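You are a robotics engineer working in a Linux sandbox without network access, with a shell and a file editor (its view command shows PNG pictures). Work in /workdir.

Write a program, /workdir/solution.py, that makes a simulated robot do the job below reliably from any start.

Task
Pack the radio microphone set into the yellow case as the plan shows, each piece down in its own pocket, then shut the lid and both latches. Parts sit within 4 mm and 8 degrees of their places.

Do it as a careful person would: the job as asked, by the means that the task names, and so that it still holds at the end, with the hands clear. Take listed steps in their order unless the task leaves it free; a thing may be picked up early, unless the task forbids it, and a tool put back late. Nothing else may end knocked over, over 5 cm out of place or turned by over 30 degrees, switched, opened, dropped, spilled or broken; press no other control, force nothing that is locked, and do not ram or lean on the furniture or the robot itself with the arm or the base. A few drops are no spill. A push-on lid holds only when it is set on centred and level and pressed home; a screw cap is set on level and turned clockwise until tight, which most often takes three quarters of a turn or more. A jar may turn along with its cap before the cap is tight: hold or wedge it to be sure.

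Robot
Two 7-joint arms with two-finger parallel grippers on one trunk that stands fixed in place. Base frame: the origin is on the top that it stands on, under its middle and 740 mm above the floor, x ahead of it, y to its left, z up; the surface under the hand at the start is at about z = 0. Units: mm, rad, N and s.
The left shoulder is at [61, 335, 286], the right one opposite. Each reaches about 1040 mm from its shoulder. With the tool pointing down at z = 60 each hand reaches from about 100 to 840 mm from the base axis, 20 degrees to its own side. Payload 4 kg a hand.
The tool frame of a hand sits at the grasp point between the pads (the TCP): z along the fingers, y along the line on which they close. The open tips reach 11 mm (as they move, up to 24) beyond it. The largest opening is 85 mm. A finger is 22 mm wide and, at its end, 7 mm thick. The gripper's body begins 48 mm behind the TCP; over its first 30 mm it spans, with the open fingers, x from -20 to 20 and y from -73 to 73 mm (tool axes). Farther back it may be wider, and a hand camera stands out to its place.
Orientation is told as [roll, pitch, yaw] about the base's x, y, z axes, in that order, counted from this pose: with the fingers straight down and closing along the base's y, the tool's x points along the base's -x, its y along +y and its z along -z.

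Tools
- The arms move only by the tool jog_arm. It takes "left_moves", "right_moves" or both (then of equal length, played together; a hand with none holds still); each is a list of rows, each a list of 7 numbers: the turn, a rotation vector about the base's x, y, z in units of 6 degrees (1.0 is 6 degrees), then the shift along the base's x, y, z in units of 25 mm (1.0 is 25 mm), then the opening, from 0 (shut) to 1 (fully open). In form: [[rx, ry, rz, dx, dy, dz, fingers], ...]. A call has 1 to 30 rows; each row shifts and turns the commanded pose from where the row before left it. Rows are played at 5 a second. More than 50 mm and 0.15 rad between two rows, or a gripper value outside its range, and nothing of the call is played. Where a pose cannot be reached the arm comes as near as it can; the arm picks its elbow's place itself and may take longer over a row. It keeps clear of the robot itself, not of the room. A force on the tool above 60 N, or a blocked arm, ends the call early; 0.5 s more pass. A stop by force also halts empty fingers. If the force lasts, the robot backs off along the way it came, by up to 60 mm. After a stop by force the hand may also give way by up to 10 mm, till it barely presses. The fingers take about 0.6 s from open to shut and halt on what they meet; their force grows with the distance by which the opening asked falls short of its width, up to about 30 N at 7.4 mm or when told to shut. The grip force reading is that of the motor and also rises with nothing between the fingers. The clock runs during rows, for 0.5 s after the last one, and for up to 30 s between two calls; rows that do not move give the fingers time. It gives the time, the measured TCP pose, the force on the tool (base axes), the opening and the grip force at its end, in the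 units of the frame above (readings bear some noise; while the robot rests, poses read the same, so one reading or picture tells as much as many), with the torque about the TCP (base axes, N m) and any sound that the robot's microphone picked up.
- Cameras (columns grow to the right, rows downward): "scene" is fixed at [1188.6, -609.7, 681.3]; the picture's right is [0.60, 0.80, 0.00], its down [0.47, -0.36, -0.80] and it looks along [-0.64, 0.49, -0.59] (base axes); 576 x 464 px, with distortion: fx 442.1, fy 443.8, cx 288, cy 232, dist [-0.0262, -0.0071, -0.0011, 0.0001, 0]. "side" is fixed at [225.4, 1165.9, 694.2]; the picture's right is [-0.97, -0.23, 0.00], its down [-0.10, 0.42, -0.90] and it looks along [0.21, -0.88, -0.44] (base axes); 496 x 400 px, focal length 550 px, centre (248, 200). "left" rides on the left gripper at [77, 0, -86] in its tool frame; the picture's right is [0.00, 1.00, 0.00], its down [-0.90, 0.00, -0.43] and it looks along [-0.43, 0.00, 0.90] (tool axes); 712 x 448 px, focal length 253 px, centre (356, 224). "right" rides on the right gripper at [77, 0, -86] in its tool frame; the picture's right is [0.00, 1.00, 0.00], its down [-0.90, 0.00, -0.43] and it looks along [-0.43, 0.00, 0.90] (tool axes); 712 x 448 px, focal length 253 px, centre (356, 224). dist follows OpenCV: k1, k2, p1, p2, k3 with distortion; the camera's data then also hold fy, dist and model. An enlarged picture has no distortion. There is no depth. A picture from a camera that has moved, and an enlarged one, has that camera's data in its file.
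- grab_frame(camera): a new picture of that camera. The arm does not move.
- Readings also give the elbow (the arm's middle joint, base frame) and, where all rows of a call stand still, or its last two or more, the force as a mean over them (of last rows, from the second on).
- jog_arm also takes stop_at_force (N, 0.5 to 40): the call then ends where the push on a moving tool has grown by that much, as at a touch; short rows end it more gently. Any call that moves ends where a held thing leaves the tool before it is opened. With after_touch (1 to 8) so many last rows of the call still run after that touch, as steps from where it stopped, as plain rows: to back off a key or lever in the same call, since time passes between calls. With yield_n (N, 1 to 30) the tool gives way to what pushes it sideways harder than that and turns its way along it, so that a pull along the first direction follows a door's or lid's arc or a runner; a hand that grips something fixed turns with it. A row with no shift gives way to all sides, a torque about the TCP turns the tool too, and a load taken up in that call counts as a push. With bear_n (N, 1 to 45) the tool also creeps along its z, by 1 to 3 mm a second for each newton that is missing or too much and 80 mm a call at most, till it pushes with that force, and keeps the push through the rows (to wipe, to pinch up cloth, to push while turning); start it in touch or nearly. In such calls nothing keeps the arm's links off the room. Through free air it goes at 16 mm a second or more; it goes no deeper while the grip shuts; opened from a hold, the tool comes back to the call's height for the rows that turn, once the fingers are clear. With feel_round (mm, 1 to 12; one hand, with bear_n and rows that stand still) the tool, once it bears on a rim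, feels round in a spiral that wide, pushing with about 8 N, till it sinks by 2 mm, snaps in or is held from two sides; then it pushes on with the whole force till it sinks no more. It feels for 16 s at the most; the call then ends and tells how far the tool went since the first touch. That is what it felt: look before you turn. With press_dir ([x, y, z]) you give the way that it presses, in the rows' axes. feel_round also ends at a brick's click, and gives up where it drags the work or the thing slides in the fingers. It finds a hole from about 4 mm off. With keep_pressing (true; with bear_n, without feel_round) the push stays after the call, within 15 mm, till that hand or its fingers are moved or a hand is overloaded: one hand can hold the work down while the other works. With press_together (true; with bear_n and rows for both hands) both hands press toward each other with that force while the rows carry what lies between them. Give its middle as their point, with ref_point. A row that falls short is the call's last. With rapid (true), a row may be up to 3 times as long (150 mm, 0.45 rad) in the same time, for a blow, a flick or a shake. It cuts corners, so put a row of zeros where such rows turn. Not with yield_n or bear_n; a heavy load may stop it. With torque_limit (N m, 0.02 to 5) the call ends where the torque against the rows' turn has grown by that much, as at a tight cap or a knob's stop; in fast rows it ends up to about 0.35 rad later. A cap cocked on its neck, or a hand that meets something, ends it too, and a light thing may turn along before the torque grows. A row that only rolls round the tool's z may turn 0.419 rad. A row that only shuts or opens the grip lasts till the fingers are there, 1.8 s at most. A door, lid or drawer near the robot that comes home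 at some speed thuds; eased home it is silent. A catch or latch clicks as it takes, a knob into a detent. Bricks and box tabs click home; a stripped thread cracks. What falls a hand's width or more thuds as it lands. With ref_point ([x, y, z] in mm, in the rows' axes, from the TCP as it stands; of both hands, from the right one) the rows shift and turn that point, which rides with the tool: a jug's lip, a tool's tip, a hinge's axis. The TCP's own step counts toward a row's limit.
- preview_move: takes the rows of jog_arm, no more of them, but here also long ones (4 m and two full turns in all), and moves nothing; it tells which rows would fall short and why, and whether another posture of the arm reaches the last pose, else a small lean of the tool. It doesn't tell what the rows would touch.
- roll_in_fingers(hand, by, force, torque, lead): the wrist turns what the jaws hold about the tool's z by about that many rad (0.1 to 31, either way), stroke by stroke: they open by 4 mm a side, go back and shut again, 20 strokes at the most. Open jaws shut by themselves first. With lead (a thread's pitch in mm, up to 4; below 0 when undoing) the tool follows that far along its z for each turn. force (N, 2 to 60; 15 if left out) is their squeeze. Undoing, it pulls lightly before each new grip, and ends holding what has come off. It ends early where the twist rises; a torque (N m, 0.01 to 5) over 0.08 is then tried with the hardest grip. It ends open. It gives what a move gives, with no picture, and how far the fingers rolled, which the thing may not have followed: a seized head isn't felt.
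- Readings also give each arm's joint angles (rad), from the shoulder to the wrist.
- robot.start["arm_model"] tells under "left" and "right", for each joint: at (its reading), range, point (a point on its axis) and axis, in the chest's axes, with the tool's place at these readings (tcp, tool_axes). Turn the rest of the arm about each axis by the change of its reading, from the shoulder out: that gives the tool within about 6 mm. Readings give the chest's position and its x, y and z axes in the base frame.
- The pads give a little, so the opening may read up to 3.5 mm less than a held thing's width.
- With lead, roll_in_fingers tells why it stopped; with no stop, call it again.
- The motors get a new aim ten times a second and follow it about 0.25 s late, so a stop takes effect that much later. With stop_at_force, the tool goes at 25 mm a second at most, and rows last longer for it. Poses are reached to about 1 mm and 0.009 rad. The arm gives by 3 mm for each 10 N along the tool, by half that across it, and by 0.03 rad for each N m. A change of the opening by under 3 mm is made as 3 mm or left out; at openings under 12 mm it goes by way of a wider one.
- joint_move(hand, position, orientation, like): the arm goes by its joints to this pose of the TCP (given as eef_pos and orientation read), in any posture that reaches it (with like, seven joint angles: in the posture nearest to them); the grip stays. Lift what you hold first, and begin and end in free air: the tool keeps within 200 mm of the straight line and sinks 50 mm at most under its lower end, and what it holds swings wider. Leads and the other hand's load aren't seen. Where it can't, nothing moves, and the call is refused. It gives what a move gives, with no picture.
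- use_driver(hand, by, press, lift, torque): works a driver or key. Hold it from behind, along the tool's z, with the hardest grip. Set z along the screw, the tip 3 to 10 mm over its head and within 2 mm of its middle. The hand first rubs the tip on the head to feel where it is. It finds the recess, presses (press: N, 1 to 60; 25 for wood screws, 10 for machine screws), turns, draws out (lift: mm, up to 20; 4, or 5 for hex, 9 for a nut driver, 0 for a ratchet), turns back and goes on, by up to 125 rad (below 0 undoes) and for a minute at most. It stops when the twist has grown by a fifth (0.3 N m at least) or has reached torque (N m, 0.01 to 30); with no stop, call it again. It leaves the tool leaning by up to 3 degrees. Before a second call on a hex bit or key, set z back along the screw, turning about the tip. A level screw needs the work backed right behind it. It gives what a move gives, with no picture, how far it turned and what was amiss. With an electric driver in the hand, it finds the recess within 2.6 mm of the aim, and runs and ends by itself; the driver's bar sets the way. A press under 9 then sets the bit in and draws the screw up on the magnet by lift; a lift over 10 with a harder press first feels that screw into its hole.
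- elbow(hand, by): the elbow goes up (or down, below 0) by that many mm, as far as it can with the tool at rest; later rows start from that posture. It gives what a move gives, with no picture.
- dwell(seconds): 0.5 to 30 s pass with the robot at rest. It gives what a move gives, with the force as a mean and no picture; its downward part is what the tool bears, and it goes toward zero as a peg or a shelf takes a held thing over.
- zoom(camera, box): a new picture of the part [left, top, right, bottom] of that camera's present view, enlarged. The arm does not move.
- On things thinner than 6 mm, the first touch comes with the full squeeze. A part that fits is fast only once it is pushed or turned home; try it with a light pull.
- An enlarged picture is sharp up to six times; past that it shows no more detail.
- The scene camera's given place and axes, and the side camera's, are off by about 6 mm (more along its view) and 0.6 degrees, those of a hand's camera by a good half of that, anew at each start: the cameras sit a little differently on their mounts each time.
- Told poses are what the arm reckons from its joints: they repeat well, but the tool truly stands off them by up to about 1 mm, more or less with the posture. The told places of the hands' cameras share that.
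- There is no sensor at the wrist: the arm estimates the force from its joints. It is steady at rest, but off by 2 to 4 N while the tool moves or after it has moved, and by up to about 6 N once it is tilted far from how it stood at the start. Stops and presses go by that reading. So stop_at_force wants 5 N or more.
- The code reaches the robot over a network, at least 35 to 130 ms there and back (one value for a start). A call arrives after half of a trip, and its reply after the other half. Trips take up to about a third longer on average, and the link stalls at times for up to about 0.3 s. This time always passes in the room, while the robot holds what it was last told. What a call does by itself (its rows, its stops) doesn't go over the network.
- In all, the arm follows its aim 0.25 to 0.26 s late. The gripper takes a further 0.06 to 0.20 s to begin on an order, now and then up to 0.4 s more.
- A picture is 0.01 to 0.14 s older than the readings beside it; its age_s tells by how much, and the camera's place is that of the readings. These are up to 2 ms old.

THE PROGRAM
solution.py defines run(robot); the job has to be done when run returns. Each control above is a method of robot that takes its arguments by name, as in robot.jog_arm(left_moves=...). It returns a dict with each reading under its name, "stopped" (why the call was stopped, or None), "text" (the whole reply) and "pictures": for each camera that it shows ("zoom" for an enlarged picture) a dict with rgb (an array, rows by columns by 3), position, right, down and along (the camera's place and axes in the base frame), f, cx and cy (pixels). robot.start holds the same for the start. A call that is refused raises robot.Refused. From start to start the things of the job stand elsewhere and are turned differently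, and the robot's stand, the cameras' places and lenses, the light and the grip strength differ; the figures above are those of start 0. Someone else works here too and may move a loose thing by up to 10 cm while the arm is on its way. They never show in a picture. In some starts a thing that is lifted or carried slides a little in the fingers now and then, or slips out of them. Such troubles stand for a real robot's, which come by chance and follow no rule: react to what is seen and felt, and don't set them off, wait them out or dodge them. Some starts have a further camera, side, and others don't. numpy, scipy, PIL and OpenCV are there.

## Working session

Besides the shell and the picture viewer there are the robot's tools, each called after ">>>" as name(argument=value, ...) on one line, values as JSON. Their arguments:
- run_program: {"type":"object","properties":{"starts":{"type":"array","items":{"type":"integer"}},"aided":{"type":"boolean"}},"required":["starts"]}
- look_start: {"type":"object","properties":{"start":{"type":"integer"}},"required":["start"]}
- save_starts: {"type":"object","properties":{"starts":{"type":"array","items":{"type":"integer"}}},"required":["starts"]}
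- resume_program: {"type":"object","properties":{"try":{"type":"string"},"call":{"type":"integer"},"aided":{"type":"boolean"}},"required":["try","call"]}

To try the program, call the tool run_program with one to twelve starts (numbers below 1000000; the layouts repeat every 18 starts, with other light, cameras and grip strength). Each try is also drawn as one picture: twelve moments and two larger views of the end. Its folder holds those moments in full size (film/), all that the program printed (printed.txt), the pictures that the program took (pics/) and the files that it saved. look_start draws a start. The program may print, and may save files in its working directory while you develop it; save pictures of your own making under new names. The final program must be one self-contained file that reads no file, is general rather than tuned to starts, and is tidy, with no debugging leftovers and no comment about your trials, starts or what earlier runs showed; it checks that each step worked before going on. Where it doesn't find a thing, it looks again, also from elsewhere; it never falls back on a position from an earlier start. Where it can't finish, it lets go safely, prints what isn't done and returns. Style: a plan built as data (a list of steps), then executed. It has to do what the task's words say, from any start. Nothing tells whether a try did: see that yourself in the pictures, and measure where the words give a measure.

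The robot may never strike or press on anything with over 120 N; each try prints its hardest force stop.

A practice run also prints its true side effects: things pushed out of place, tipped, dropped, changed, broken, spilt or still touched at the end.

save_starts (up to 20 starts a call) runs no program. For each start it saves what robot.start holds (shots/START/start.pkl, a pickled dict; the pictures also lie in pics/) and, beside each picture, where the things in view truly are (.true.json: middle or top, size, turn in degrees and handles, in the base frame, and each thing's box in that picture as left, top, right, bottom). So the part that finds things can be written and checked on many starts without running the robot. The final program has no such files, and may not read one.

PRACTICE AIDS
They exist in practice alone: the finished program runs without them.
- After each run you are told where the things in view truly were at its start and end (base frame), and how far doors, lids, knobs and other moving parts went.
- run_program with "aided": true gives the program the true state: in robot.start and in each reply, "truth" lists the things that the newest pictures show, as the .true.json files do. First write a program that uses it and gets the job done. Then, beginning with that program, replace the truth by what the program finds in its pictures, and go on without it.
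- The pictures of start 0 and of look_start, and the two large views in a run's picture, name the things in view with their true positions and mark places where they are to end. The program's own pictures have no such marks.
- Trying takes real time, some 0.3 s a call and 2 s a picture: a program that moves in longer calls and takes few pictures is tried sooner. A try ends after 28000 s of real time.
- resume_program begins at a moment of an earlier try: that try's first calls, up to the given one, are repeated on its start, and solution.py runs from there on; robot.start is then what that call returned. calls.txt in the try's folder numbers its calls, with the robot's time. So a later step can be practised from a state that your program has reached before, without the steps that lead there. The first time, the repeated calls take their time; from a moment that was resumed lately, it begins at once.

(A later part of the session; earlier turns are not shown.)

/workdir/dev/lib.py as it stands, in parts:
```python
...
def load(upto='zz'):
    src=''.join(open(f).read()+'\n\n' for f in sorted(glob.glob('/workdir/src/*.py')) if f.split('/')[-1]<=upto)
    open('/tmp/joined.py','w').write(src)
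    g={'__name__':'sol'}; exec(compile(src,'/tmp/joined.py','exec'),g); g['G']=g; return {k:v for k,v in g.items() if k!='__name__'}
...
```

```bash
cd /workdir && cat src/j_packing.py src/k_closing.py
```

```text
# ---------------------------------------------------------------- moving the pieces

FOAM_SQUEEZE = 6.0      # how far a windshield is squashed to hold it
EASY_REACH = 660.0      # from a shoulder, on the level


class Mover(Workplace):
    """Takes pieces up, and sets them down in a pocket or on the table."""

    def choose(self, pieces, targets, awkward=False, suits=lambda target: True):
        """The cheapest transfer of one of the pieces that an arm can go through, with the route to it, or None."""
        options = []
        for piece, hand in itertools.product(pieces, self.hands):
            solids = self.scene.solids(piece) + self.other(hand).parked
            options += [(cost + hand.idle, transfer, solids) for cost, transfer in transfers(hand, solids, piece, targets, awkward)]
        failed = Counter()
        for _ in range(min(len(options), 30)):
            _, transfer, solids = options.pop(np.argmin([cost + failed[t.grasp.frame] + failed[t.target.frame] for cost, t, _ in options]))
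            if not suits(transfer.target):
                failed[transfer.target.frame] += 100
                continue
            route = rehearse(transfer, solids)
            if route:
                return transfer, route
            failed[transfer.grasp.frame] += 2
            failed[transfer.target.frame] += 0.5
        return None

    def places(self, piece):
        """Targets on the freest spots of the table, at which the piece is no farther from upright than now."""
        spots, skin = np.array(self.spots), piece.skin()
        room = Solids(self.scene.solids(piece)[1:])
        gaps = room.clearance(spots[:, None] + 30 * UP, 0, far=200)
        far = [np.linalg.norm((spots - hand.arm.shoulder)[:, :2], axis=1) > EASY_REACH for hand in self.hands]
        best = np.unique([np.argsort(1000 * beyond - gaps)[:3] for beyond in far])
        targets = [Target(Frame.flat(*spots[index, :2], self.scene.case.frame.yaw + yaw) @ frame, 2.0, 20 * turns - gaps[index] / 40)
                   for index in best for yaw in np.radians(range(0, 360, 45))
                   for frame, turns in rests(piece.kind) if turns <= piece.turns]
        return [target for target in targets if room.clearance(target.frame(skin[:, :3])[None], skin[:, 3])[0] > 10]

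    def make_sure(self, hand, piece):
        """Looks anew at the piece under the hand, and at those around it."""
        picture = hand.look()
        if not self.review(hand, picture):
            raise Setback("something on the table has moved")
        if judge(picture, piece_edges(piece.kind), piece.frame, self.blockers(hand, piece)).score < SURE:
            self.lose(piece)
            raise Setback(f"the {piece.kind.name} is not where it was")

    def take(self, transfer, route):
        """Goes over the piece, grips it and lifts it."""
        hand, piece, grasp = transfer[:3]
        self.park(self.other(hand))
        hand.grip = transfer.opening
        hand.go(*route.poses)
        self.make_sure(hand, piece)
        pose = hand.near(taking(piece, grasp))
        hover = shifted(pose, HOVER * transfer.rise)
        hand.go(shifted(pose, 45 * transfer.rise))
        if hand.feel(pose) > 4:
            hand.go(hover, stride=20)
            raise Setback(f"the fingers touched something at the {piece.kind.name}")
        soft = piece.kind is WINDSHIELD
        hand.fingers(grasp.width - FOAM_SQUEEZE if soft else 0)
        if not -4 - soft * FOAM_SQUEEZE < hand.opening - grasp.width < 2.5:
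            hand.fingers(transfer.opening)
            hand.go(hover, stride=20)
            raise Setback(f"the fingers missed the {piece.kind.name}")
        hand.load, hand.held, hand.span = piece, grasp.frame.inverse(), grasp.width
        hand.go(hover, stride=20)

    def watch_load(self, hand):
        """Sees how the piece lies in the fingers; gives the picture."""
        picture, piece = hand.look(), hand.load
        found = see_held(picture, piece.kind, hand.held)
        piece.frame = hand.tool @ found.frame
        if hand.opening < hand.span - FOAM_SQUEEZE - 4 or found.score < LIKELY and piece.kind is WINDSHIELD:
            hand.load = None
            self.lose(piece)
            raise Setback(f"the {piece.kind.name} has slipped out of the fingers")
        if found.score < LIKELY:
            raise Setback(f"the {piece.kind.name} does not show in the fingers")
        hand.held = found.frame
        return picture

    def follow_case(self, hand, picture, reach=4.0):
        """Sees where the open case stands; False if the hand had to rise to find it."""
        if self.see_case(hand, picture, reach):
            return True
        self.travel(hand, np.r_[hand.aim[:2], max(hand.aim[2], 260), hand.aim[3:]])
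        picture = hand.look()
        if not (self.see_case(hand, picture, 6) or self.hunt_case(hand, picture, 130, 0.8)):
            raise Setback("the case is not where it was")
        return False

    def placing(self, hand, target):
        """The pose at which a hand sets its load on a target, as it now lies in the fingers."""
        piece = hand.load
        for _, _, pose in placings(Space(hand.arm, self.solids(hand, piece)), piece.kind, hand.held.inverse(), hand.span, [target], -1):
            return hand.near(pose)
        raise Setback(f"the {piece.kind.name} has slid too far in the fingers")

    def let_go(self, hand):
        """Opens the fingers a little and draws them up clear of the piece."""
        hand.load = None
        hand.fingers(hand.span + LET_GO)
        hand.go(shifted(hand.aim, HOVER * UP), stride=25)

    def insert(self, hand, target, pocket):
        """Carries the piece over its pocket, lines it up by sight and lowers it till it sits."""
        case, piece = self.scene.case, hand.load
        place = case.frame.inverse() @ target.frame
        clear = (FOAM_TOP + 6 - place.origin[2] + piece.kind.size[2] / 2) * UP

        def put():
            return self.placing(hand, target._replace(frame=case.frame @ place))

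        for _ in range(5):
            self.travel(hand, over(put(), piece.kind, target))
            if not self.follow_case(hand, self.watch_load(hand)):
                continue
            self.travel(hand, over(put(), piece.kind, target))
            hand.go(shifted(put(), clear), stride=20)
            if not self.follow_case(hand, self.watch_load(hand), 2.5):
                continue
            hand.go(shifted(put(), clear), stride=10)
            if hand.feel(shifted(put(), -0.7 * UP)) < 5:
                break
            hand.go(shifted(put(), clear), stride=10)
        else:
            raise Setback(f"the {piece.kind.name} does not go into the {pocket.name}")
        piece.pocket, piece.seat = pocket, place
        self.let_go(hand)
        picture = hand.look()
        if self.follow_case(hand, picture) and not self.sits(hand, picture, piece):
            self.lose(piece)
            raise Setback(f"the {piece.kind.name} does not sit in the {pocket.name}")

    def sits(self, hand, picture, piece):
        """Whether the picture shows a piece down in its pocket."""
        place = self.scene.case.frame @ piece.seat
        found = settle(picture, piece.kind, place, self.blockers(hand, piece), (1.5, 1.5, 3, 0.03, 0.03, 0.03))
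        self.last_seen = found
        return found.score > SURE and np.linalg.norm(found.frame.origin - place.origin) < 4

    def set_down(self, hand, target):
        """Sets the piece that a hand holds on the table, and sees how it stands there."""
        piece = hand.load
        self.travel(hand, over(self.placing(hand, target), piece.kind, target))
        self.watch_load(hand)
        put = self.placing(hand, target)
        hand.go(over(put, piece.kind, target), shifted(put, 15 * UP), stride=25)
        if hand.feel(shifted(put, -3 * UP)) > 12:
            hand.go(over(put, piece.kind, target), stride=25)
            self.spots = [spot for spot in self.spots if np.linalg.norm(spot[:2] - target.frame.origin[:2]) > 30] or self.spots
            raise Setback(f"something is in the way of the {piece.kind.name}")
        piece.frame = target.frame
        self.let_go(hand)
        self.lose(piece)

    def put_away(self, hand):
        """Sets the piece that a hand holds on the best free spot that it can get to."""
        piece = hand.load
        self.watch_load(hand)
        space = Space(hand.arm, self.solids(hand, piece))
        options = placings(space, piece.kind, hand.held.inverse(), hand.span, self.places(piece))
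        options.sort(key=lambda option: option[0] + 5 * abs(option[2][4]) + np.linalg.norm(option[2][:3] - hand.aim[:3]) / 100)
        for _, target, put in options[:25]:
            if space.route(hand.joints, hand.aim, over(put, piece.kind, target), load_spheres(piece, hand.held, hand.span), loaded=True):
                return self.set_down(hand, target)
        raise Setback(f"there is no place for the {piece.kind.name}")

    def free_hands(self):
        """Has the hands set down what they hold."""
        for hand in self.hands:
            for _ in range(3):
                if hand.load:
                    attempt(f"set the {hand.load.kind.name} down", self.put_away, hand)
# ---------------------------------------------------------------- lid and latches

TAB_WIDTH, LATCH_WIDTH = 70.0, 36.0
LID_TOP = RIM + LID_DEPTH
LID_RESTS = (LID_OPEN, *np.radians([76, 66]))   # where the lid stays by itself, its weight over or near the hinge
LATCH_RAISED = np.radians(25)
HOLD_DOWN, MOST_PUSH = 35.0, 47.0
HOLD_OPENING = 42.0
PUSH_LEANS = (0, 0.2, -0.2, 0.4, -0.4)


class Closer(Mover):
    """Works the lid and the latches."""

    def over_case(self, points, side, lean):
        """The poses at points of the case frame with the fingers closing along the hinge, leaning about their tips."""
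        frame = self.scene.case.frame
        angles = lean, 0, frame.yaw + side * np.pi / 2
        back = tip_reach(0) * (Frame.of_tool(np.r_[0, 0, 0, angles]).axes[:, 2] + UP)
        return [np.r_[frame(point) - back, angles] for point in points]

    def approach(self, hand, points, opening, other_arm, touched, leans=(0,)):
        """A route to the first of some points, the poses through them all and the joints at their end, or None."""
        solids = self.scene.solids() + other_arm
        room = Space(hand.arm, [solid for solid in solids if solid.name != touched])
        for lean, side in itertools.product(leans, (1, -1)):
            path = self.over_case(points, side, lean)
            if Space(hand.arm, other_arm).gaps(np.array(path), hand_spheres(opening)).min() < 15 or room.arm_gaps(np.array(path))[0].min() < LINK_GAP:
                continue
            route = Space(hand.arm, solids).route(hand.joints, hand.aim, path[0], hand_spheres(max(opening, hand.opening)))
            if route:
                path = [np.r_[pose[:5], route.poses[-1][5]] for pose in path]
                joints = room.trace(route.joints, path)
                if joints is not None:
                    return route, path, joints
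        return None

    def reach(self, points, opening, touched):
        """Takes whichever hand can follow some points to the first of them; gives the hand and its poses."""
        for hand in sorted(self.hands, key=lambda hand: hand.idle):
            way = self.approach(hand, points, opening, self.other(hand).parked, touched)
            if way:
                self.park(self.other(hand))
                hand.grip = opening
                hand.go(*way[0].poses)
                return hand, way[1]
        raise Setback(f"no hand gets to the {touched}")

    def swing_lid(self, angle):
        """Pinches the lid's tab and leads the lid round to an angle, easing it home if that is 0."""
        case = self.scene.case
        points = [lid_frame(a)((0, -269.6, 26)) + 7 * UP for a in np.linspace(case.lid, angle, int(abs(angle - case.lid) / 0.06) + 2)]
        hand, (above, *arc) = self.reach([points[0] + 45 * UP, *points], FULL_OPENING, "lid")
        touched = hand.feel(arc[0]) > 4
        if not touched:
            hand.fingers(TAB_WIDTH - 6)
        if touched or abs(hand.opening - TAB_WIDTH) > 3:
            hand.fingers(FULL_OPENING)
            hand.go(above, stride=20)
            raise Setback("the fingers missed the lid's tab")
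        through = hand.play(np.array(arc[1:] if angle else arc[1:-2]))
        if through and not angle:
            hand.rest()
            through = hand.feel(arc[-1], stride=2.0) < 14
        _, y, z = case.frame.local(hand.pose[:3])
        case.lid = angle if through else np.arctan2(z - RIM - 7, 125 - y) - np.arctan2(26, 269.6)
        hand.fingers(FULL_OPENING)
        hand.go(shifted(hand.aim, 50 * UP), stride=25)
        if not through:
            raise Setback("the lid did not go all the way")

    def see_shut_case(self):
        case = self.scene.case
        points = case.frame(oblong(0, 0, LID_TOP + 8, 330, 250))
        hand, _ = self.visit(points, np.ones(4), (300, 380), 400)
        picture = hand.look()
        frames = [case.frame @ Frame.flat(0, 0, yaw) for yaw in np.radians(np.arange(-6, 7, 2))]
        frame = search(picture, shut_case_edges, frames, 24, 4)[0][1]
        frame, found = refine(picture, shut_case_edges, frame, (4, 4, 0, 0, 0, 0.03))
        self.last_fit = found
        if found.support < 0.5:
            raise Setback("the case does not look shut")
        case.frame = frame

    def shut_lid(self):
        if self.scene.case.lid > 0:
            self.swing_lid(0)
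        self.see_shut_case()

    def raise_latch(self, x):
        """Pinches an open latch and turns it up against the lid's rim."""
        case = self.scene.case
        points = [latch_frame(x, a)((0, -17, 54)) + 12 * UP for a in np.linspace(case.latches[x], LATCH_RAISED, 10)]
        hand, (above, *arc) = self.reach([np.r_[points[0][:2], 160], *points], LATCH_WIDTH + 20, "latch")
        hand.go(shifted(arc[0], 45 * UP))
        through = hand.feel(arc[0]) < 4
        if through:
            hand.fingers(LATCH_WIDTH - 6)
            through = abs(hand.opening - LATCH_WIDTH) < 3 and hand.play(np.array(arc[1:]))
        hand.fingers(LATCH_WIDTH + 20)
        hand.go(np.r_[hand.aim[:2], above[2:]], stride=25)
        if not through:
            self.see_shut_case()
            raise Setback("the fingers missed the latch")
        case.latches[x] = LATCH_RAISED

    def share_latch(self, x):
        """A way for one hand to bear on the lid, and one for the other to push a latch meanwhile."""
        height = LID_TOP + tip_reach(HOLD_OPENING)
        push = [(x, y, z) for y, z in ((-196, 160), (-196, 88), (-178, 88), (-165, 88))]
        for (along, back), holder in itertools.product(itertools.product((0.7 * x, 0.3 * x, -0.3 * x, -x), (40, 90, 0)), self.hands[::-1]):
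            pusher = self.other(holder)
            hold = self.approach(holder, [(along, back, height + z) for z in (40, 12, -8)], HOLD_OPENING, pusher.parked, "lid")
            way = hold and self.approach(pusher, push, 0.0, holder.arm.solids(hold[2], HOLD_OPENING), "latch", PUSH_LEANS)
            if way:
                return holder, hold, pusher, way
        raise Setback("the hands do not both get to the case")

    def press_latch(self, x):
        """One hand bears on the lid so that the case stays put; the other presses a raised latch till it clicks."""
        case = self.scene.case
        self.withdraw()
        holder, (route, (_, low, deep), _), pusher, (way_in, (above, back, touch, _), _) = self.share_latch(x)
        holder.grip = HOLD_OPENING
        holder.go(*route.poses)
        holder.go(low, stride=15)
        holder.pressing = True
        if not 2 < holder.feel(deep) < 14:
            raise Setback("the lid is not down")
        holder.play(np.tile(holder.aim, (5, 1)), bear_n=HOLD_DOWN, keep_pressing=True)
        pusher.grip = 0.0
        pusher.go(*way_in.poses)
        pusher.go(back, stride=25)
        unloaded, inward = pusher.force, case.frame.axes[:, 1]
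        pusher.play(eased(back, touch, 8))
        for _ in range(16):
            pusher.play(np.linspace(pusher.aim, shifted(pusher.aim, 3 * inward), 3)[1:])
            if "click" in pusher.heard or pusher.stopped or (unloaded - pusher.force) @ inward > MOST_PUSH:
                break
        clicked = "click" in pusher.heard
        pusher.go(back, above, stride=25)
        if not clicked:
            self.withdraw()
            self.see_shut_case()
            raise Setback("the latch did not click")
        case.latches[x] = 0.0

    def withdraw(self):
        """Parks both hands, one that bears on the lid last."""
        for hand in sorted(self.hands, key=lambda hand: hand.pressing):
            if hand.pressing:
                hand.pressing, hand.aim = False, hand.pose
                goal = shifted(hand.aim, 60 * UP)
                hand.play(eased(hand.aim, goal, 20))
                hand.go(goal, stride=20)
            self.park(hand)
```

```bash
cd /workdir && cat src/l_job.py src/z_plan.py; cat dev/h3.py; cat dev/debug.py; cat dev/watches.py; cat dev/build.py
```

```text
# ---------------------------------------------------------------- the job

class Job(Closer):
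    """Decides how each pocket gets its piece."""

    def pack_directly(self, pieces, pocket, seats, awkward=False):
        """Moves one of the pieces straight into the pocket; False if no hand can."""
        chosen = self.choose(pieces, seats, awkward)
        if chosen:
            self.take(*chosen)
            self.insert(chosen[0].hand, chosen[0].target, pocket)
        return bool(chosen)

    def restage(self, piece, seats, lid=LID_OPEN, awkward=False):
        """Moves a piece to a free spot from which it can go on, with the lid at an angle meanwhile; False if no hand can."""
        case, solids = self.scene.case, self.scene.solids(piece)

        def leads_on(target):
            moved = Piece(piece.kind, target.frame)
            onward = [place for place in self.places(moved) if Piece(piece.kind, place.frame).turns < moved.turns] if moved.turns else seats
            return any(transfers(hand, solids + self.other(hand).parked, moved, onward) for hand in self.hands)

        case.lid = lid
        chosen = self.choose([piece], self.places(piece), awkward, leads_on)
        case.lid = LID_OPEN
        if chosen and lid != LID_OPEN:
            self.swing_lid(lid)
            self.withdraw()
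            chosen = self.choose([piece], self.places(piece), awkward, leads_on)
        if chosen:
            self.take(*chosen)
            self.set_down(chosen[0].hand, chosen[0].target)
        return bool(chosen)

    def pack(self, pocket, patient):
        """Fills a pocket; unless patient, it leaves it for later where the piece cannot go straight in."""
        for _ in range(6):
            if pocket not in self.empty_pockets():
                return
            self.free_hands()
            if self.scene.case.lid != LID_OPEN:
                self.swing_lid(LID_OPEN)
            self.survey()
            pieces = [piece for piece in self.loose() if piece.kind is self.wanted[pocket]]
            worst = max(pieces, key=lambda piece: piece.turns)
            either_way = seats(self.scene.case.frame, pocket)
            as_planned = [target for target in either_way if not target.cost]
            if worst.turns and self.restage(worst, as_planned):
                continue
            standing = [piece for piece in pieces if not piece.turns]
            if self.pack_directly(standing, pocket, as_planned) or not patient:
                return
            if not (not worst.turns and self.restage(worst, as_planned)
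                    or self.pack_directly(standing, pocket, either_way)
                    or any(self.restage(worst, either_way, lid, awkward) for awkward in (False, True) for lid in LID_RESTS)):
                break
        if pocket in self.empty_pockets():
            raise Setback(f"no hand has room to move the {self.wanted[pocket].name}")

    def check_pockets(self):
        """Sees each piece in its pocket once more, and packs anew any that is out of place."""
        for pocket in self.empty_pockets():
            self.pack(pocket, True)
        unseen = self.packed()
        for _ in range(3):
            points = np.array([self.scene.case.frame(piece.seat((0, 0, piece.kind.size[2] / 2 + 3))) for piece in unseen])
            hand, _ = self.visit(points, np.ones(len(points)), (200, 300), 300)
            picture = hand.look(points.mean(0), 170)
            if self.follow_case(hand, picture):
                unseen = [piece for piece in unseen if not self.sits(hand, picture, piece)]
            if not unseen:
                return
        for piece in unseen:
            self.lose(piece)
        raise Setback("out of place: " + ", ".join(piece.kind.name for piece in unseen))

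    def give_up(self):
        """Lets go safely of whatever the hands hold, and takes them clear."""
        self.free_hands()
        for hand in self.hands:
            if hand.load:
                hand.feel(np.r_[hand.aim[:2], 20, hand.aim[3:]])
                attempt("let go", self.let_go, hand)
        attempt("take the hands clear", self.withdraw)
# ---------------------------------------------------------------- the plan

Step = namedtuple("Step", "name action arguments tries needed", defaults=((), 3, True))


def make_plan(job):
    latches = (("left", -100.0), ("right", 100.0))
    return [
        Step("raise the hands", job.raise_hands),
        Step("find the case", job.find_case),
        Step("calibrate the hand cameras", job.calibrate_cameras),
        Step("read the plan", job.read_plan),
        Step("find the pieces", job.survey),
        *(Step(f"fill the {pocket.name} if that is easy", job.pack, (pocket, False), 4, needed=False) for pocket in POCKETS),
        *(Step(f"fill the {pocket.name}", job.pack, (pocket, True), 4) for pocket in POCKETS),
        Step("check the pockets", job.check_pockets),
        Step("shut the lid", job.shut_lid),
        *(Step(f"raise the {name} latch", job.raise_latch, (x,)) for name, x in latches),
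        *(Step(f"press the {name} latch home", job.press_latch, (x,)) for name, x in latches),
        Step("take the hands clear", job.withdraw),
    ]


def run(robot):
    job = Job(robot)
    plan = make_plan(job)
    for index, step in enumerate(plan):
        if not any(attempt(step.name, step.action, *step.arguments) for _ in range(step.tries)) and step.needed:
            job.give_up()
            print("Not done:", ", ".join(later.name for later in plan[index:]))
            return
    print("The set is packed, and the lid and both latches are shut.")
from h1 import *
H=pickle.load(open('/workdir/out/held.pkl','rb'))
def new(picture,kind,held,sx=1.0,sz=2.5,sw=0.04,sp=0.015,pen=0.012):
    edges, camera, tool = piece_edges(kind), picture.camera.inverse(), picture.tool
    down = unit(-tool.axes[2] * (1, 0, 1))
    axes = np.c_[np.cross((0, 1, 0), down), (0, 1, 0), down]
    squash = min(picture.opening / kind.size[1], 1) if kind is WINDSHIELD else 1
    def fitted(slide):
        def moved(change): return nudge(np.r_[axes @ (change[:3] + slide * UP), change[3:6]]) @ held
        def seen(change): return tool @ Frame(axes=np.diag([1, squash + change[6], 1])) @ moved(change)
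        change = fit([Sight(picture, edges, lambda change: camera @ seen(change), None)], (sx, 0.8, sz, 0.008, sp, 0.008, sw)).change
        return judge(picture, edges, seen(change), None)._replace(frame=moved(change))
    return max(map(fitted, (0, 5, 10, 15)), key=lambda m: m.score - pen * np.linalg.norm(m.frame.origin - held.origin))
def run(fn,label,show=False):
    E={}
    for h in H:
        kind=next(k for k in THE_SET if k.name==h['kind']); d=h['d']; P=h.setdefault('P',mpic(d)); f=Frame(*h['true'])
        if (h['tilt'] or 0)>4 and kind.form!='mic': continue
        if kind.form=='mic': f=f@Frame(axes=turn(pitch=-.039))
        loc=P.tool.inverse()@f; held=Frame(h['nominal'],loc.axes); slide=f.origin-P.tool(h['nominal'])
        r=fn(P,kind,held)
        if np.linalg.norm(slide)>20:
            if show: print('   gone',h['run'],h['i'],kind.name,round(r.score,2))
            continue
        e=(P.tool@r.frame).origin-f.origin; side=P.tool.axes[:,1]; fwd=unit(np.cross(side,UP))*np.sign(np.cross(side,UP)@P.tool.axes[:,0])
        E.setdefault(kind.name.split()[-1],[]).append((e@fwd,e@side,e[2],r.score))
        if show and (abs(e@fwd)>2.3 or abs(e[2])>4 or r.score<.5): print('   ',h['run'],h['i'],kind.name,np.round(E[kind.name.split()[-1]][-1],2))
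    print(label,' | '.join(f"{k[:5]} x {np.mean(v,0)[0]:.1f}±{np.std(v,0)[0]:.1f} z {np.mean(v,0)[2]:.1f}±{np.std(v,0)[2]:.1f}" for k,v in E.items()),'y',np.concatenate(list(E.values()))[:,1].std().round(2))
run(lambda P,k,h:Match(1,h,1),'nominal')
run(lambda P,k,h:new(P,k,h),'new    ',True)
run(lambda P,k,h:new(P,k,h,sx=.6,sw=.08,sp=.008),'tight  ')
run(lambda P,k,h:new(P,k,h,sx=2,sw=.08,sp=.008),'loose x')
# ================= development wrapper
import pickle as _pk, time as _time, traceback as _tb, functools as _ft
_N={'radio receiver':RECEIVER,'mains adapter':ADAPTER,'lapel tin':TIN,'red belt pack':RED_PACK,'blue belt pack':BLUE_PACK,'spare cell':CELL,'windshield':WINDSHIELD,'red vocal microphone':RED_MIC,'blue vocal microphone':BLUE_MIC}
class _D: cmd={}; pics=[]; truth=[]; t=0; calls=0; job=None; stack=[]
_LOG=open('log.txt','w'); _MV=open('moves.txt','w')
def _log(*a): print(f'[{_D.calls} {_D.t:.0f}s]',*a,flush=True,file=_LOG)
class _R:
    def __init__(s,r): s.r=r; s.start=r.start; s.Refused=r.Refused; _D.truth=r.start.get('truth') or []
    def __getattr__(s,n):
        f=getattr(s.r,n)
        def g(**k):
            try: d=f(**k)
            except s.r.Refused as e: _log('REFUSED',n,e); raise
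            _D.calls+=1; _D.t=d.get('time_s',_D.t)
            if d.get('truth') and n in('grab_frame','zoom'): _D.truth=d['truth']
            if d.get('stopped') and 'as much as was asked' not in d['stopped']: _log('  STOP',n,d['stopped'][:200])
            if d.get('heard'): _log('  HEARD',d['heard'])
            for sd in('left','right'):
                if sd+'_eef_pos' not in d: continue
                rows=k.get(sd+'_moves'); m=np.array(d[sd+'_eef_pos'])
                if rows is not None and sd in _D.cmd: _D.cmd[sd]=_D.cmd[sd]+25*np.array(rows)[:,3:6].sum(0)
                if rows is not None or k.get('hand')==sd: print(_D.calls,f'{_D.t:.1f}',n,sd,len(rows or []),'pos',m,'err',(m-_D.cmd.get(sd,m)).round(1),'open',d[sd+'_opening'],'F',d[sd+'_contact_force'],{a:b for a,b in k.items() if 'moves' not in a and n=='jog_arm'},d.get('stopped'),_D.stack[-1:],file=_MV,flush=True)
                if sd not in _D.cmd or (d.get('stopped') and rows is not None) or k.get('hand')==sd: _D.cmd[sd]=m
            return d
        return g
_look=Hand.look
def _look2(self,*a,**k):
    p=_look(self,*a,**k)
    _D.pics.append(dict(jpg=cv2.imencode('.png',p.rgb)[1],position=p.told.origin,right=p.told.axes[:,0],down=p.told.axes[:,1],along=p.told.axes[:,2],f=p.focal[0],cx=p.centre[0]+.5,cy=p.centre[1]+.5,tcp=p.tool.origin,R=p.tool.axes,opening=p.opening,cam=self.side,truth=_D.truth,tag=_D.stack[-1] if _D.stack else '',call=_D.calls,mount=(self.mount.origin,self.mount.axes),state=_state()))
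    p.index=len(_D.pics)-1
    return p
Hand.look=_look2
def _state():
    j=_D.job
    if not j: return None
    s=j.scene; F=lambda f: None if f is None else (f.origin,f.axes)
    return dict(case=F(s.case and s.case.frame),lid=s.case and s.case.lid,board=F(s.board),pieces=[(p.kind.name,F(p.frame),POCKETS.index(p.pocket) if p.pocket else None,F(p.seat)) for p in s.pieces],mounts=[F(h.mount) for h in j.hands],joints=[h.joints for h in j.hands],aims=[h.aim for h in j.hands],spots=list(j.spots))
def _vs(kind,frame):
    c=[t for t in _D.truth if _N.get(t['name']) is kind]
    if not c or frame is None: return ''
    t=min(c,key=lambda t:np.linalg.norm(frame.origin-t['centre']))
    return f"err {(frame.origin-t['centre']).round(1)} {np.degrees(wrap(frame.yaw-np.radians(t['yaw']))):.1f} tilt {t.get('tilt')}"
def _case(f):
    t=[t for t in _D.truth if t['name']=='yellow case']
    return f"case {f.origin[:2].round(1)} {np.degrees(f.yaw):.2f}"+(f" err {(f.origin-t[0]['centre'])[:2].round(1)} {np.degrees(wrap(f.yaw-np.radians(t[0]['yaw']))):.1f}" if t else '')
def _watch(owner,name,show=None,quiet=False):
    get=(lambda:owner[name]) if isinstance(owner,dict) else (lambda:getattr(owner,name))
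    try: f=get()
    except (KeyError,AttributeError): return
    def g(*a,**k):
        if a and isinstance(a[0],Workplace): _D.job=a[0]
        _D.stack.append(name); t0=_time.process_time()
        try: r=f(*a,**k)
        except Setback as e:
            if not getattr(e,'told',0): _log(name,'SETBACK',e); e.told=1
            raise
        finally: _D.stack.pop()
        m=show(r,*a,**k) if show else ''
        if m is not None and not quiet: _log(name,m,f'cpu {_time.process_time()-t0:.1f}' if _time.process_time()-t0>1.5 else '')
        return r
    owner.__setitem__(name,g) if isinstance(owner,dict) else setattr(owner,name,g)
_G=globals()
exec(open('/workdir/dev/watches.py').read())
_run=run
def run(robot):
    try:
        if 'arm_model' in robot.start: _pk.dump(robot.start,open('start.pkl','wb'))
        _run(_R(robot))
    except Exception: print(_tb.format_exc())
    finally: _pk.dump(_D.pics,open('pics.pkl','wb')); _log('END cpu',round(_time.process_time()),'pics',len(_D.pics))

def _restore(robot,run,index):
    import os
    d=_pk.load(open(f'/workdir/runs/{run}/pics.pkl','rb'))[index]; st=d['state']
    p=f'/workdir/runs/{run}/start.pkl'; robot.start=_pk.load(open(p if os.path.exists(p) else f"/workdir/shots/{run.split('start')[1]}/start.pkl",'rb')); _pk.dump(robot.start,open('start.pkl','wb'))
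    j=Job(robot); _D.job=j; r=robot.dwell(seconds=.5); _D.calls=d['call']+1; s=j.scene
    s.case=Case(Frame(*st['case'])); s.case.lid=st['lid']; s.board=Frame(*st['board'])
    for n,f,pk,se in st['pieces']:
        p=Piece(next(k for k in THE_SET if k.name==n),Frame(*f)); s.pieces.append(p)
        if pk is not None: p.pocket=POCKETS[pk]; p.seat=Frame(*se)
    j.spots=[np.array(t['centre'])*(1,1,0) for t in robot.start.get('truth') or [] if t['name'] in _N] if 'spots' not in st else st['spots']
    for h,m,a in zip(j.hands,st['mounts'],st['aims']): h.mount=Frame(*m); h.aim=a; h.read(r); h.aim=h.pose; h.grip=h.opening if h.opening<84 else 85.
    return j
_watch(Workplace,'raise_hands',lambda r,s:[h.joints.round(1).tolist() for h in s.hands])
_watch(Workplace,'find_case',lambda r,s:_case(s.scene.case.frame))
_watch(Workplace,'calibrate_cameras',lambda r,s:_case(s.scene.case.frame)+str([(h.mount.origin.round(1).tolist(),np.degrees(Rotation.from_matrix(h.mount.axes).as_rotvec()).round(2).tolist()) for h in s.hands]))
_watch(_G,'calibrate',lambda r,*a:f'support {r[2].support:.2f} {r[2].count}')
_watch(Workplace,'read_plan',lambda r,s:f'{s.scene.board.origin.round()} {np.degrees(s.scene.board.yaw):.1f} '+str([(t['centre'],t['yaw']) for t in _D.truth if 'plan' in t['name']])+str(all(k is p.kinds[0] for p,k in s.wanted.items())))
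_watch(Workplace,'visit',lambda r,s,*a,**k:f'{r[0].side} {r[0].aim[:3].round()} {np.degrees(r[0].aim[4:]).round()} share {r[1].mean():.2f}')
_watch(Workplace,'survey',quiet=True)
_watch(Workplace,'notice',quiet=True)
_watch(Workplace,'identify',quiet=True)
_watch(_G,'match',lambda r,p,k,*a,**kw:f'  #{getattr(p,"index","")} {k.name} {r.score:.2f} {r.frame.origin.round() if r.frame else None} {_vs(k,r.frame)}' if _D.stack[-1]!='notice' else None)
def _inv(r,p,k,h):
    d=h.inverse()@r.frame if 0 else r.frame@h.inverse()
    return f'  #{p.index} {k.name} {r.score:.2f} shown {r.shown:.2f} moved {(r.frame.origin-h.origin).round(1)} {np.degrees(Rotation.from_matrix(d.axes).as_rotvec()).round(1)} {_vs(k,p.tool@r.frame)}'
_watch(_G,'see_held',_inv)
_watch(Mover,'choose',lambda r,*a,**k:r and f'{r[0].piece.kind.name} {r[0].hand.side} {r[1].poses[-1][:3].round()} {np.degrees(r[1].poses[-1][3:]).round()} w{r[0].grasp.width} twist {r[0].grasp.twist:.1f} tcost {r[0].target.cost} legs {len(r[1].poses)}' or 'NONE')
_watch(Mover,'take',quiet=True)
_watch(Mover,'insert',quiet=True)
_watch(Workplace,'see_case',lambda r,s,h,p,*a:f'  #{p.index} {r} {s.last_fit.support:.2f}/{s.last_fit.count} '+_case(s.scene.case.frame))
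_watch(Workplace,'hunt_case')
_watch(Mover,'sits',lambda r,s,h,p,pc:f'  #{p.index} {r} {pc.kind.name} {s.last_seen.score:.2f} shown {s.last_seen.shown:.2f} {(s.scene.case.frame@pc.seat).local(s.last_seen.frame.origin).round(1)} seat-'+_vs(pc.kind,s.scene.case.frame@pc.seat))
_watch(Workplace,'review',lambda r,s,h,p:f'  #{p.index} {r} '+str([(q.kind.name[-5:],_vs(q.kind,q.frame)[4:-7]) for q in s.loose() if np.linalg.norm(q.frame.origin[:2]-h.aim[:2])<70]))
_watch(Hand,'feel',lambda r,h,p,*a,**k:f'  short {r:.1f} {(h.pose-p)[:3].round(1)} F {h.force}')
_watch(Hand,'fingers',lambda r,h,o:f'  {o:.0f} -> {h.opening}' if o<h.opening-1.5 else None)
for _n in('swing_lid','raise_latch','press_latch','withdraw'): _watch(Closer,_n)
_watch(Job,'check_pockets')
_watch(Job,'restage',lambda r,s,p,*a,**k:f'stage {r} {p.kind.name}')
_watch(Mover,'set_down',lambda r,s,h,t:f'stage at {t.frame.origin.round()}')
_watch(Mover,'put_away',quiet=True)
_watch(Mover,'watch_load',quiet=True)
_watch(Job,'pack',quiet=True)
_watch(Closer,'see_shut_case',lambda r,s,*a:f'{s.last_fit.support:.2f} '+_case(s.scene.case.frame))
_watch(_G,'read_label',lambda r,*a:f'  {np.round(r,2)}')
import glob,sys
src='\n\n'.join(open(f).read().rstrip('\n')+'\n' for f in sorted(glob.glob('/workdir/src/*.py')))
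src=src.replace("import Rotation\n\n\n#","import Rotation\n\n#")
for extra in sys.argv[1:]: src+='\n\n'+open('/workdir/dev/'+extra+'.py').read()
compile(src,'solution.py','exec'); open('/workdir/solution.py','w').write(src); print(len(src.splitlines()),'lines')
```

```bash
cd /workdir && cat dev/fake.py dev/sub.py dev/brief.sh dev/ex8.py dev/o2.py dev/h1.py dev/show.py; ls runs; ls dev
```

```text
# offline run of the planning with a kinematic robot and perfect sight
import sys; sys.path.insert(0,'/workdir/dev')
from lib import *
import time
globals().update(load())
from t2 import scene_of
class Fake:
    Refused=KeyError
    def __init__(s,start):
        s.start=start; s.arms={n:Arm(n,start) for n in('left','right')}; s.q={}; s.pose={}; s.open={n:85. for n in s.arms}; s.width={n:0 for n in s.arms}; s.t=0
    def reply(s,**k):
        d={}
        for n in s.arms: d.update({n+'_eef_pos':s.pose[n][:3],n+'_orientation':s.pose[n][3:],n+'_joint angles':s.q[n],n+'_opening':max(s.open[n],s.width[n]),n+'_contact_force':[0,0,0]})
        return {**d,**k}
    def dwell(s,seconds): s.t+=seconds+.5; return s.reply()
    def joint_move(s,hand,position,orientation,like): s.q[hand]=np.array(like); s.pose[hand]=np.r_[position,orientation]; s.t+=3; return s.reply()
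    def jog_arm(s,**k):
        n='left' if 'left_moves' in k else 'right'; a=s.arms[n]; f=Frame.of_tool(s.pose[n])
        for r in np.array(k[n+'_moves']):
            assert np.linalg.norm(r[3:6])<=2 and np.linalg.norm(r[:3])*np.radians(6)<=.15,r
            for i in range(3):
                f=Frame(f.origin+r[3:6]*25/3,spin(r[:3]*np.radians(6)/3)@f.axes)
                for _ in range(2): s.q[n]=s.q[n]+a.correction(s.q[n],f.origin,f.axes)[0]
            s.open[n]=r[6]*85; s.t+=.2
        s.t+=.7; s.pose[n]=f.tool_pose(); return s.reply(heard='click')
def job_for(s,jitter=None,say=True):
    start=pickle.load(open(f'/workdir/shots/{s%18}/start.pkl','rb')); r=Fake(start); j=Job(r); j.scene=G['Scene'](); sc=scene_of(truth(s))
    j.scene.case=Case(Frame(sc.case.frame.origin,sc.case.frame.axes)); j.scene.board=Frame(sc.board.origin,sc.board.axes)
    j.scene.pieces=[Piece(next(k for k in THE_SET if k.name==p.kind.name),Frame(p.frame.origin,p.frame.axes)) for p in sc.pieces]
    j.spots=[p.frame.origin*(1,1,0) for p in j.scene.pieces]; j.notes=[]
    for h in j.hands: r.q[h.side]=h.arm.posture(h.park); r.pose[h.side]=h.park
    for h in j.hands: h.aim=h.park; h.read(r.reply())
    j.make_sure=lambda h,p:None; j.follow_case=lambda *a:True; j.sits=lambda *a:True; j.lose=lambda p:None; j.see_shut_case=lambda:None; j.survey=lambda:None
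    def wl(h): h.load.frame=h.tool@h.held
    j.watch_load=wl
    for h in j.hands:
        h.look=lambda *a:None
        def fingers(o,h=h,f=h.fingers):
            r.width[h.side]=j.next_width if o<h.opening-1 else 0; f(o)
        h.fingers=fingers
        def feel(p,h=h,f=h.feel,**k):
            if h.pressing: f(shifted(p,8*UP)); return 8
            return f(p,**k)
        h.feel=feel
    def wrap_(name,pre):
        f=getattr(j,name)
        def g(*a,**k): pre(*a,**k); return f(*a,**k)
        setattr(j,name,g)
    def tk(t,route):
        j.next_width=t.grasp.width; p=taking(t.piece,t.grasp)
        j.notes.append(f"{t.piece.kind.name[-4:]}:{t.hand.side[0]}{np.degrees(p[4]):.0f}{'F' if t.target.cost==9 else ''}{'T' if t.grasp.twist else ''}{'W' if t.grasp.width>t.piece.kind.size[1] else ''}"+(f'/{t.piece.turns}' if t.piece.turns else ''))
    wrap_('take',tk); wrap_('set_down',lambda h,t:j.notes.append('(stage)'))
    wrap_('swing_lid',lambda a:(setattr(j,'next_width',70),j.notes.append(f'LID{np.degrees(a):.0f}')))
    wrap_('raise_latch',lambda a:setattr(j,'next_width',36))
    f=j.share_latch
    def sl(x):
        o=f(x); j.notes.append(f'hold {o[0].side[0]}{j.scene.case.frame.local(o[1][1][0][:3])[:2].round()}'); return o
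    j.share_latch=sl
    return j
def play(j,steps=None):
    for st in steps or [st for st in make_plan(j)[5:] if st.name!='check the pockets']:
        if not any(attempt(st.name,st.action,*st.arguments) for _ in range(min(st.tries,2))) and st.needed: return False
    return True
if __name__=='__main__':
    for s in eval(sys.argv[1]):
        t0=time.time(); j=job_for(s); ok=play(j); print(s,ok,' '.join(j.notes),f'{j.robot.t:.0f}s cpu {time.time()-t0:.0f}',flush=True)
def sub(path,*pairs):
    path='/workdir/'+path; s=open(path).read()
    for a,b in pairs:
        assert a in s,(path,a); s=s.replace(a,b)
    open(path,'w').write(s)
def cut(path,a,b,new):
    path='/workdir/'+path; s=open(path).read(); i=s.index(a); j=s.index(b,i) if b else len(s)
    open(path,'w').write(s[:i]+new+s[j:])
#!/bin/bash
# brief.sh RUN : the notable lines of a log
for d in /workdir/runs/$1*; do echo "== $d"; grep -E "SETBACK|STOP|HEARD|REFUSED|False|NONE|END|calibrate |swing|latch|withdraw|shut|hunt|DROP|stage|flip" $d/log.txt | cut -c1-${2:-170}; done
def run(robot):
    j=_restore(robot,'018_start31',77); h=j.hands[1]
    def pv(poses):
        part=np.array([h.aim,*poses]); turns=Rotation.from_euler("xyz",part[:,3:])
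        rows=np.c_[(turns[1:]*turns[:-1].inv()).as_rotvec()/np.radians(6),np.diff(part[:,:3],axis=0)/25,np.full(len(poses),0.)]
        t=robot.dwell(seconds=.5)['time_s']; r=robot.preview_move(right_moves=rows.tolist()); print({k:v for k,v in r.items() if k not in('pictures',)}, robot.dwell(seconds=.5)['time_s']-t)
    pv([shifted(h.aim,60*UP)]); pv([shifted(h.aim,-20*UP),shifted(h.aim,(100,-100,0)),shifted(h.aim,(900,-100,0)),shifted(h.aim,(100,-100,0))]); pv([shifted(h.aim,(100,-100,0))])
from vis import *
import types
run=sys.argv[1]; D=pics(run); start=pickle.load(open(f'/workdir/runs/{run}/start.pkl','rb'))
j=Job(types.SimpleNamespace(start=start))
def restore(d):
    st=d['state']; s=j.scene; s.pieces=[]; s.case=Case(Frame(*st['case'])); s.board=Frame(*st['board'])
    for n,f,pk,se in st['pieces']:
        p=Piece(next(k for k in THE_SET if k.name==n),Frame(*f)); s.pieces.append(p)
        if pk is not None: p.pocket=POCKETS[pk]; p.seat=Frame(*se)
    for h,q in zip(j.hands,st['joints']): h.joints=q
    return j.hands[d['cam']=='right']
if __name__=='__main__':
  for i,d in enumerate(D):
    if d['tag']!='insert': continue
    h=restore(d); P=mpic(d); h.opening=d['opening']
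    for p in j.loose():
        t=[t for t in d['truth'] if np.linalg.norm(np.array(t['centre'])-d['tcp'])<45 and t['name'].split()[-1]==p.kind.name.split()[-1]]
        if t and np.linalg.norm(p.frame.origin-d['tcp'])<120: p.frame=Frame.flat(*t[0]['centre'][:2],np.radians(t[0]['yaw']),t[0]['centre'][2])
    out=[]
    for off in ((0,0),(2,-2),(6,0),(0,7),(12,12)):
        j.scene.case.frame=Frame.flat(391.3+off[0],-94+off[1],np.radians(134.25)); t0=time.time()
        r=j.see_case(h,P); f=j.scene.case.frame; out.append(f'{j.last_fit.support:.2f} '+(f'{(f.origin[:2]-(391.3,-94)).round(1)}' if r else '-'))
    print(i,len(j.packed()),int(d['tcp'][2]),j.last_fit.count,' | '.join(out),f'{time.time()-t0:.2f}s')
from vis import *
def held_truth(d,kind):
    T=[t for t in d['truth'] if globals().get(NAMES.get(t['name'],'')) is kind]
    if not T: return None
    t=min(T,key=lambda t:np.linalg.norm(np.array(t['centre'])-d['tcp']))
    return Frame.flat(*t['centre'][:2],np.radians(t['yaw']),t['centre'][2])
if __name__=='__main__':
    D=pics(sys.argv[1]); kind=globals()[sys.argv[3]]; ims=[]
    for i in eval(sys.argv[2]):
        d=D[i]; P=mpic(d); f=held_truth(d,kind); e=piece_edges(kind)
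        r=see_held(P,kind,P.tool.inverse()@f); m=judge(P,e,f,None)
        k=4; big=lambda im:cv2.resize(im[170:330,276:436],None,fx=k,fy=k,interpolation=cv2.INTER_CUBIC)
        im=big(P.rgb); loc=P.camera.inverse()@f
        for ed,pts,px,n in traced(P,e(loc.inverse().origin),loc,None):
            for u in px: cv2.circle(im,tuple(np.round((u-(276,170)+.5)*k-.5).astype(int)),2,(255,0,255),-1)
        ims.append(im); print(i,'truth score',round(m.score,2),'fit',round(r.score,2),((P.tool@r.frame).origin-f.origin).round(1))
    mont(ims,'/workdir/out/m.png',2,1,[str(i) for i in eval(sys.argv[2])])
from vis import *
D=pics(sys.argv[1]); idx=eval(sys.argv[2])
mont([D[i]['rgb'] for i in idx],'/workdir/out/m.png',int(sys.argv[3]) if len(sys.argv)>3 else 3,float(sys.argv[4]) if len(sys.argv)>4 else .7,[f"{i} {D[i]['cam'][0]} {D[i]['tag']}" for i in idx])
002_start7
003_start4
004_start4
005_start4
006_start4
007_start0
008_start0
009_start0
010_start0
010_start12
011_start4
012_start4
013_start4
014_start4
015_start4
016_start4
017_start1
017_start2
018_start18
018_start19
018_start21
018_start25
018_start26
018_start31
019_start31
base.py
brief.sh
build.py
debug.py
ex1.py
ex2.py
ex3.py
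ex4.py
ex5.py
ex6.py
ex7.py
ex8.py
fake.py
h1.py
h2.py
h3.py
k1.py
kin0.py
l1.py
l2.py
l3.py
l4.py
lib.py
m1.py
m2.py
m3.py
m4.py
m5.py
m6.py
m7.py
mont.py
o1.py
o2.py
o3.py
o4.py
o5.py
only_survey.py
show.py
show2.py
sub.py
summ.py
t1.py
t2.py
t3.py
t4.py
tools.py
v1.py
v2.py
v3.py
v4.py
v5.py
v6.py
v7.py
v8.py
vis.py
watches.py
x1.py
x2.py
```

```bash
cd /workdir && for s in 25 31; do echo == $s; grep -n "SETBACK\|STOP\|HEARD" runs/018_start$s/log.txt | cut -c1-200 | head -40; done; python - <<'E'
import json
d=json.load(open('/workdir/shots/3/pics/000_scene.true.json'))
for t in (d if isinstance(d,list) else d.get('things',d)): print(str(t)[:260])
E
```

```text
== 25
87:[186 354s]   STOP jog_arm stopped in row 1 (right hand): the held thing left the tool; the commanded pose is now the measured one
99:[215 392s]   STOP jog_arm stopped in row 7 (right hand): the held thing left the tool; the commanded pose is now the measured one
100:[215 392s] insert SETBACK the right hand was stopped: stopped in row 7 (right hand): the held thing left the tool; the commanded pose is now the measured one
102:[216 392s] watch_load SETBACK the mains adapter has slipped out of the fingers
109:[223 403s] take SETBACK something on the table has moved
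116:[230 418s] take SETBACK something on the table has moved
124:[240 436s] take SETBACK something on the table has moved
191:[391 678s] take SETBACK the fingers touched something at the spare cell
196:[401 696s] take SETBACK the left hand fell short
201:[411 715s] take SETBACK the left hand fell short
290:[577 1039s] swing_lid SETBACK no hand gets to the lid
291:[577 1039s] swing_lid SETBACK no hand gets to the lid
292:[577 1039s] swing_lid SETBACK no hand gets to the lid
== 31
63:[144 274s] take SETBACK the fingers missed the windshield
67:[153 287s]   STOP jog_arm stopped in row 4 (left hand): the held thing left the tool; the commanded pose is now the measured one
68:[153 287s] take SETBACK the left hand was stopped: stopped in row 4 (left hand): the held thing left the tool; the commanded pose is now the measured one
90:[212 390s] take SETBACK the fingers missed the windshield
98:[234 420s]   STOP jog_arm stopped in row 6 (right hand): the held thing left the tool; the commanded pose is now the measured one
151:[354 593s]   STOP jog_arm stopped in row 5 (right hand): the held thing left the tool; the commanded pose is now the measured one
152:[354 593s] take SETBACK the right hand was stopped: stopped in row 5 (right hand): the held thing left the tool; the commanded pose is now the measured one
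154:[355 593s] watch_load SETBACK the red belt pack has slipped out of the fingers
186:[424 687s] set_down SETBACK the right hand fell short
188:[427 689s] set_down SETBACK the right hand fell short
190:[430 691s] set_down SETBACK the right hand fell short
192:[433 693s] set_down SETBACK the right hand fell short
194:[434 697s]   HEARD thud
202:[438 698s] take SETBACK something on the table has moved
204:[439 698s] watch_load SETBACK the mains adapter does not show in the fingers
206:[440 698s] watch_load SETBACK the mains adapter does not show in the fingers
208:[441 698s] watch_load SETBACK the mains adapter does not show in the fingers
287:[598 1026s] pack SETBACK no hand has room to move the mains adapter
310:[635 1101s]   STOP jog_arm stopped in row 6 (left hand): the held thing left the tool; the commanded pose is now the measured one
311:[635 1101s] take SETBACK the left hand was stopped: stopped in row 6 (left hand): the held thing left the tool; the commanded pose is now the measured one
313:[636 1101s] watch_load SETBACK the mains adapter has slipped out of the fingers
314:[636 1101s] withdraw SETBACK the left hand has no clear way
{'name': 'yellow case', 'centre': [396.0, -99.0, 31.0], 'size': [330.0, 250.0, 62.0], 'yaw': 135.0, 'tilt': 0, 'foot_top_z': [0.0, 62.0], 'box': [237, 199, 362, 290]}
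{'name': 'radio receiver', 'centre': [759.0, -381.0, 32.0], 'size': [140.0, 42.0, 64.0], 'yaw': -180.0, 'tilt': 0, 'foot_top_z': [0.0, 64.0], 'box': [214, 307, 240, 365]}
{'name': 'mains adapter', 'centre': [136.0, -113.0, 28.0], 'size': [70.0, 36.0, 56.0], 'yaw': 99.0, 'tilt': 0, 'foot_top_z': [0.0, 56.0]}
{'name': 'lapel tin', 'centre': [249.0, 125.0, 26.0], 'size': [42.0, 42.0, 52.0], 'yaw': 95.0, 'tilt': 0, 'foot_top_z': [0.0, 52.0], 'box': [349, 200, 362, 220]}
{'name': 'red belt pack', 'centre': [187.0, 76.0, 33.0], 'size': [58.0, 22.0, 66.0], 'yaw': -73.0, 'tilt': 0, 'foot_top_z': [0.0, 66.0], 'box': [327, 189, 345, 211]}
{'name': 'blue belt pack', 'centre': [585.0, -221.0, 33.0], 'size': [58.0, 22.0, 66.0], 'yaw': 81.0, 'tilt': 0, 'foot_top_z': [0.0, 66.0], 'box': [264, 271, 286, 295]}
{'name': 'spare cell', 'centre': [525.0, -293.0, 29.0], 'size': [36.0, 20.0, 58.0], 'yaw': 94.0, 'tilt': 0, 'foot_top_z': [0.0, 58.0], 'box': [239, 265, 253, 285]}
{'name': 'spare cell', 'centre': [152.0, 263.0, 29.0], 'size': [36.0, 20.0, 58.0], 'yaw': -71.0, 'tilt': 0, 'foot_top_z': [0.0, 58.0], 'box': [379, 182, 390, 200]}
{'name': 'windshield', 'centre': [686.0, -263.0, 30.0], 'size': [42.0, 42.0, 60.0], 'yaw': 28.0, 'tilt': 0, 'foot_top_z': [0.0, 60.0], 'box': [259, 298, 275, 323]}
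{'name': 'windshield', 'centre': [127.0, 127.0, 30.0], 'size': [42.0, 42.0, 60.0], 'yaw': 5.0, 'tilt': 0, 'foot_top_z': [0.0, 60.0], 'box': [339, 183, 351, 201]}
{'name': 'red vocal microphone', 'centre': [760.0, -207.0, 19.0], 'size': [202.0, 48.0, 42.0], 'yaw': -44.0, 'tilt': 2, 'foot_top_z': [-6.0, 43.0], 'box': [269, 303, 318, 356]}
{'name': 'blue vocal microphone', 'centre': [318.0, 241.0, 19.0], 'size': [202.0, 48.0, 42.0], 'yaw': 129.0, 'tilt': 2, 'foot_top_z': [-6.0, 43.0], 'box': [375, 202, 414, 237]}
{'name': 'packing plan', 'centre': [442.0, -516.0, 133.0], 'size': [420.0, 193.0, 265.0], 'yaw': 134.0, 'tilt': 0, 'foot_top_z': [0.0, 265.0], 'box': [79, 161, 236, 329]}
{'name': 'yellow case right latch', 'centre': [445.0, 91.0, 23.0], 'handles': [[461.0, 107.0, 21.0]], 'moves': 'turns', 'axis': [-0.71, 0.71, 0.0], 'pivot': [417.0, 64.0, 22.0], 'now': 70.0, 'shut_open': [0.0, 70.0], 'box': [352, 237, 375, 252]}
{'name': 'yellow case left latch', 'centre': [586.0, -50.0, 23.0], 'handles': [[602.0, -34.0, 21.0]], 'moves': 'turns', 'axis': [-0.71, 0.71, 0.0], 'pivot': [559.0, -78.0, 22.0], 'now': 70.0, 'shut_open': [0.0, 70.0], 'box': [320, 271, 345, 286]}
{'name': 'yellow case lid', 'centre': [267.0, -228.0, 183.0], 'handles': [[256.0, -239.0, 323.0]], 'moves': 'turns', 'axis': [0.71, -0.71, 0.0], 'pivot': [308.0, -187.0, 62.0], 'now': 100.0, 'shut_open': [0.0, 100.0], 'box': [215, 125, 294, 245]}
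```

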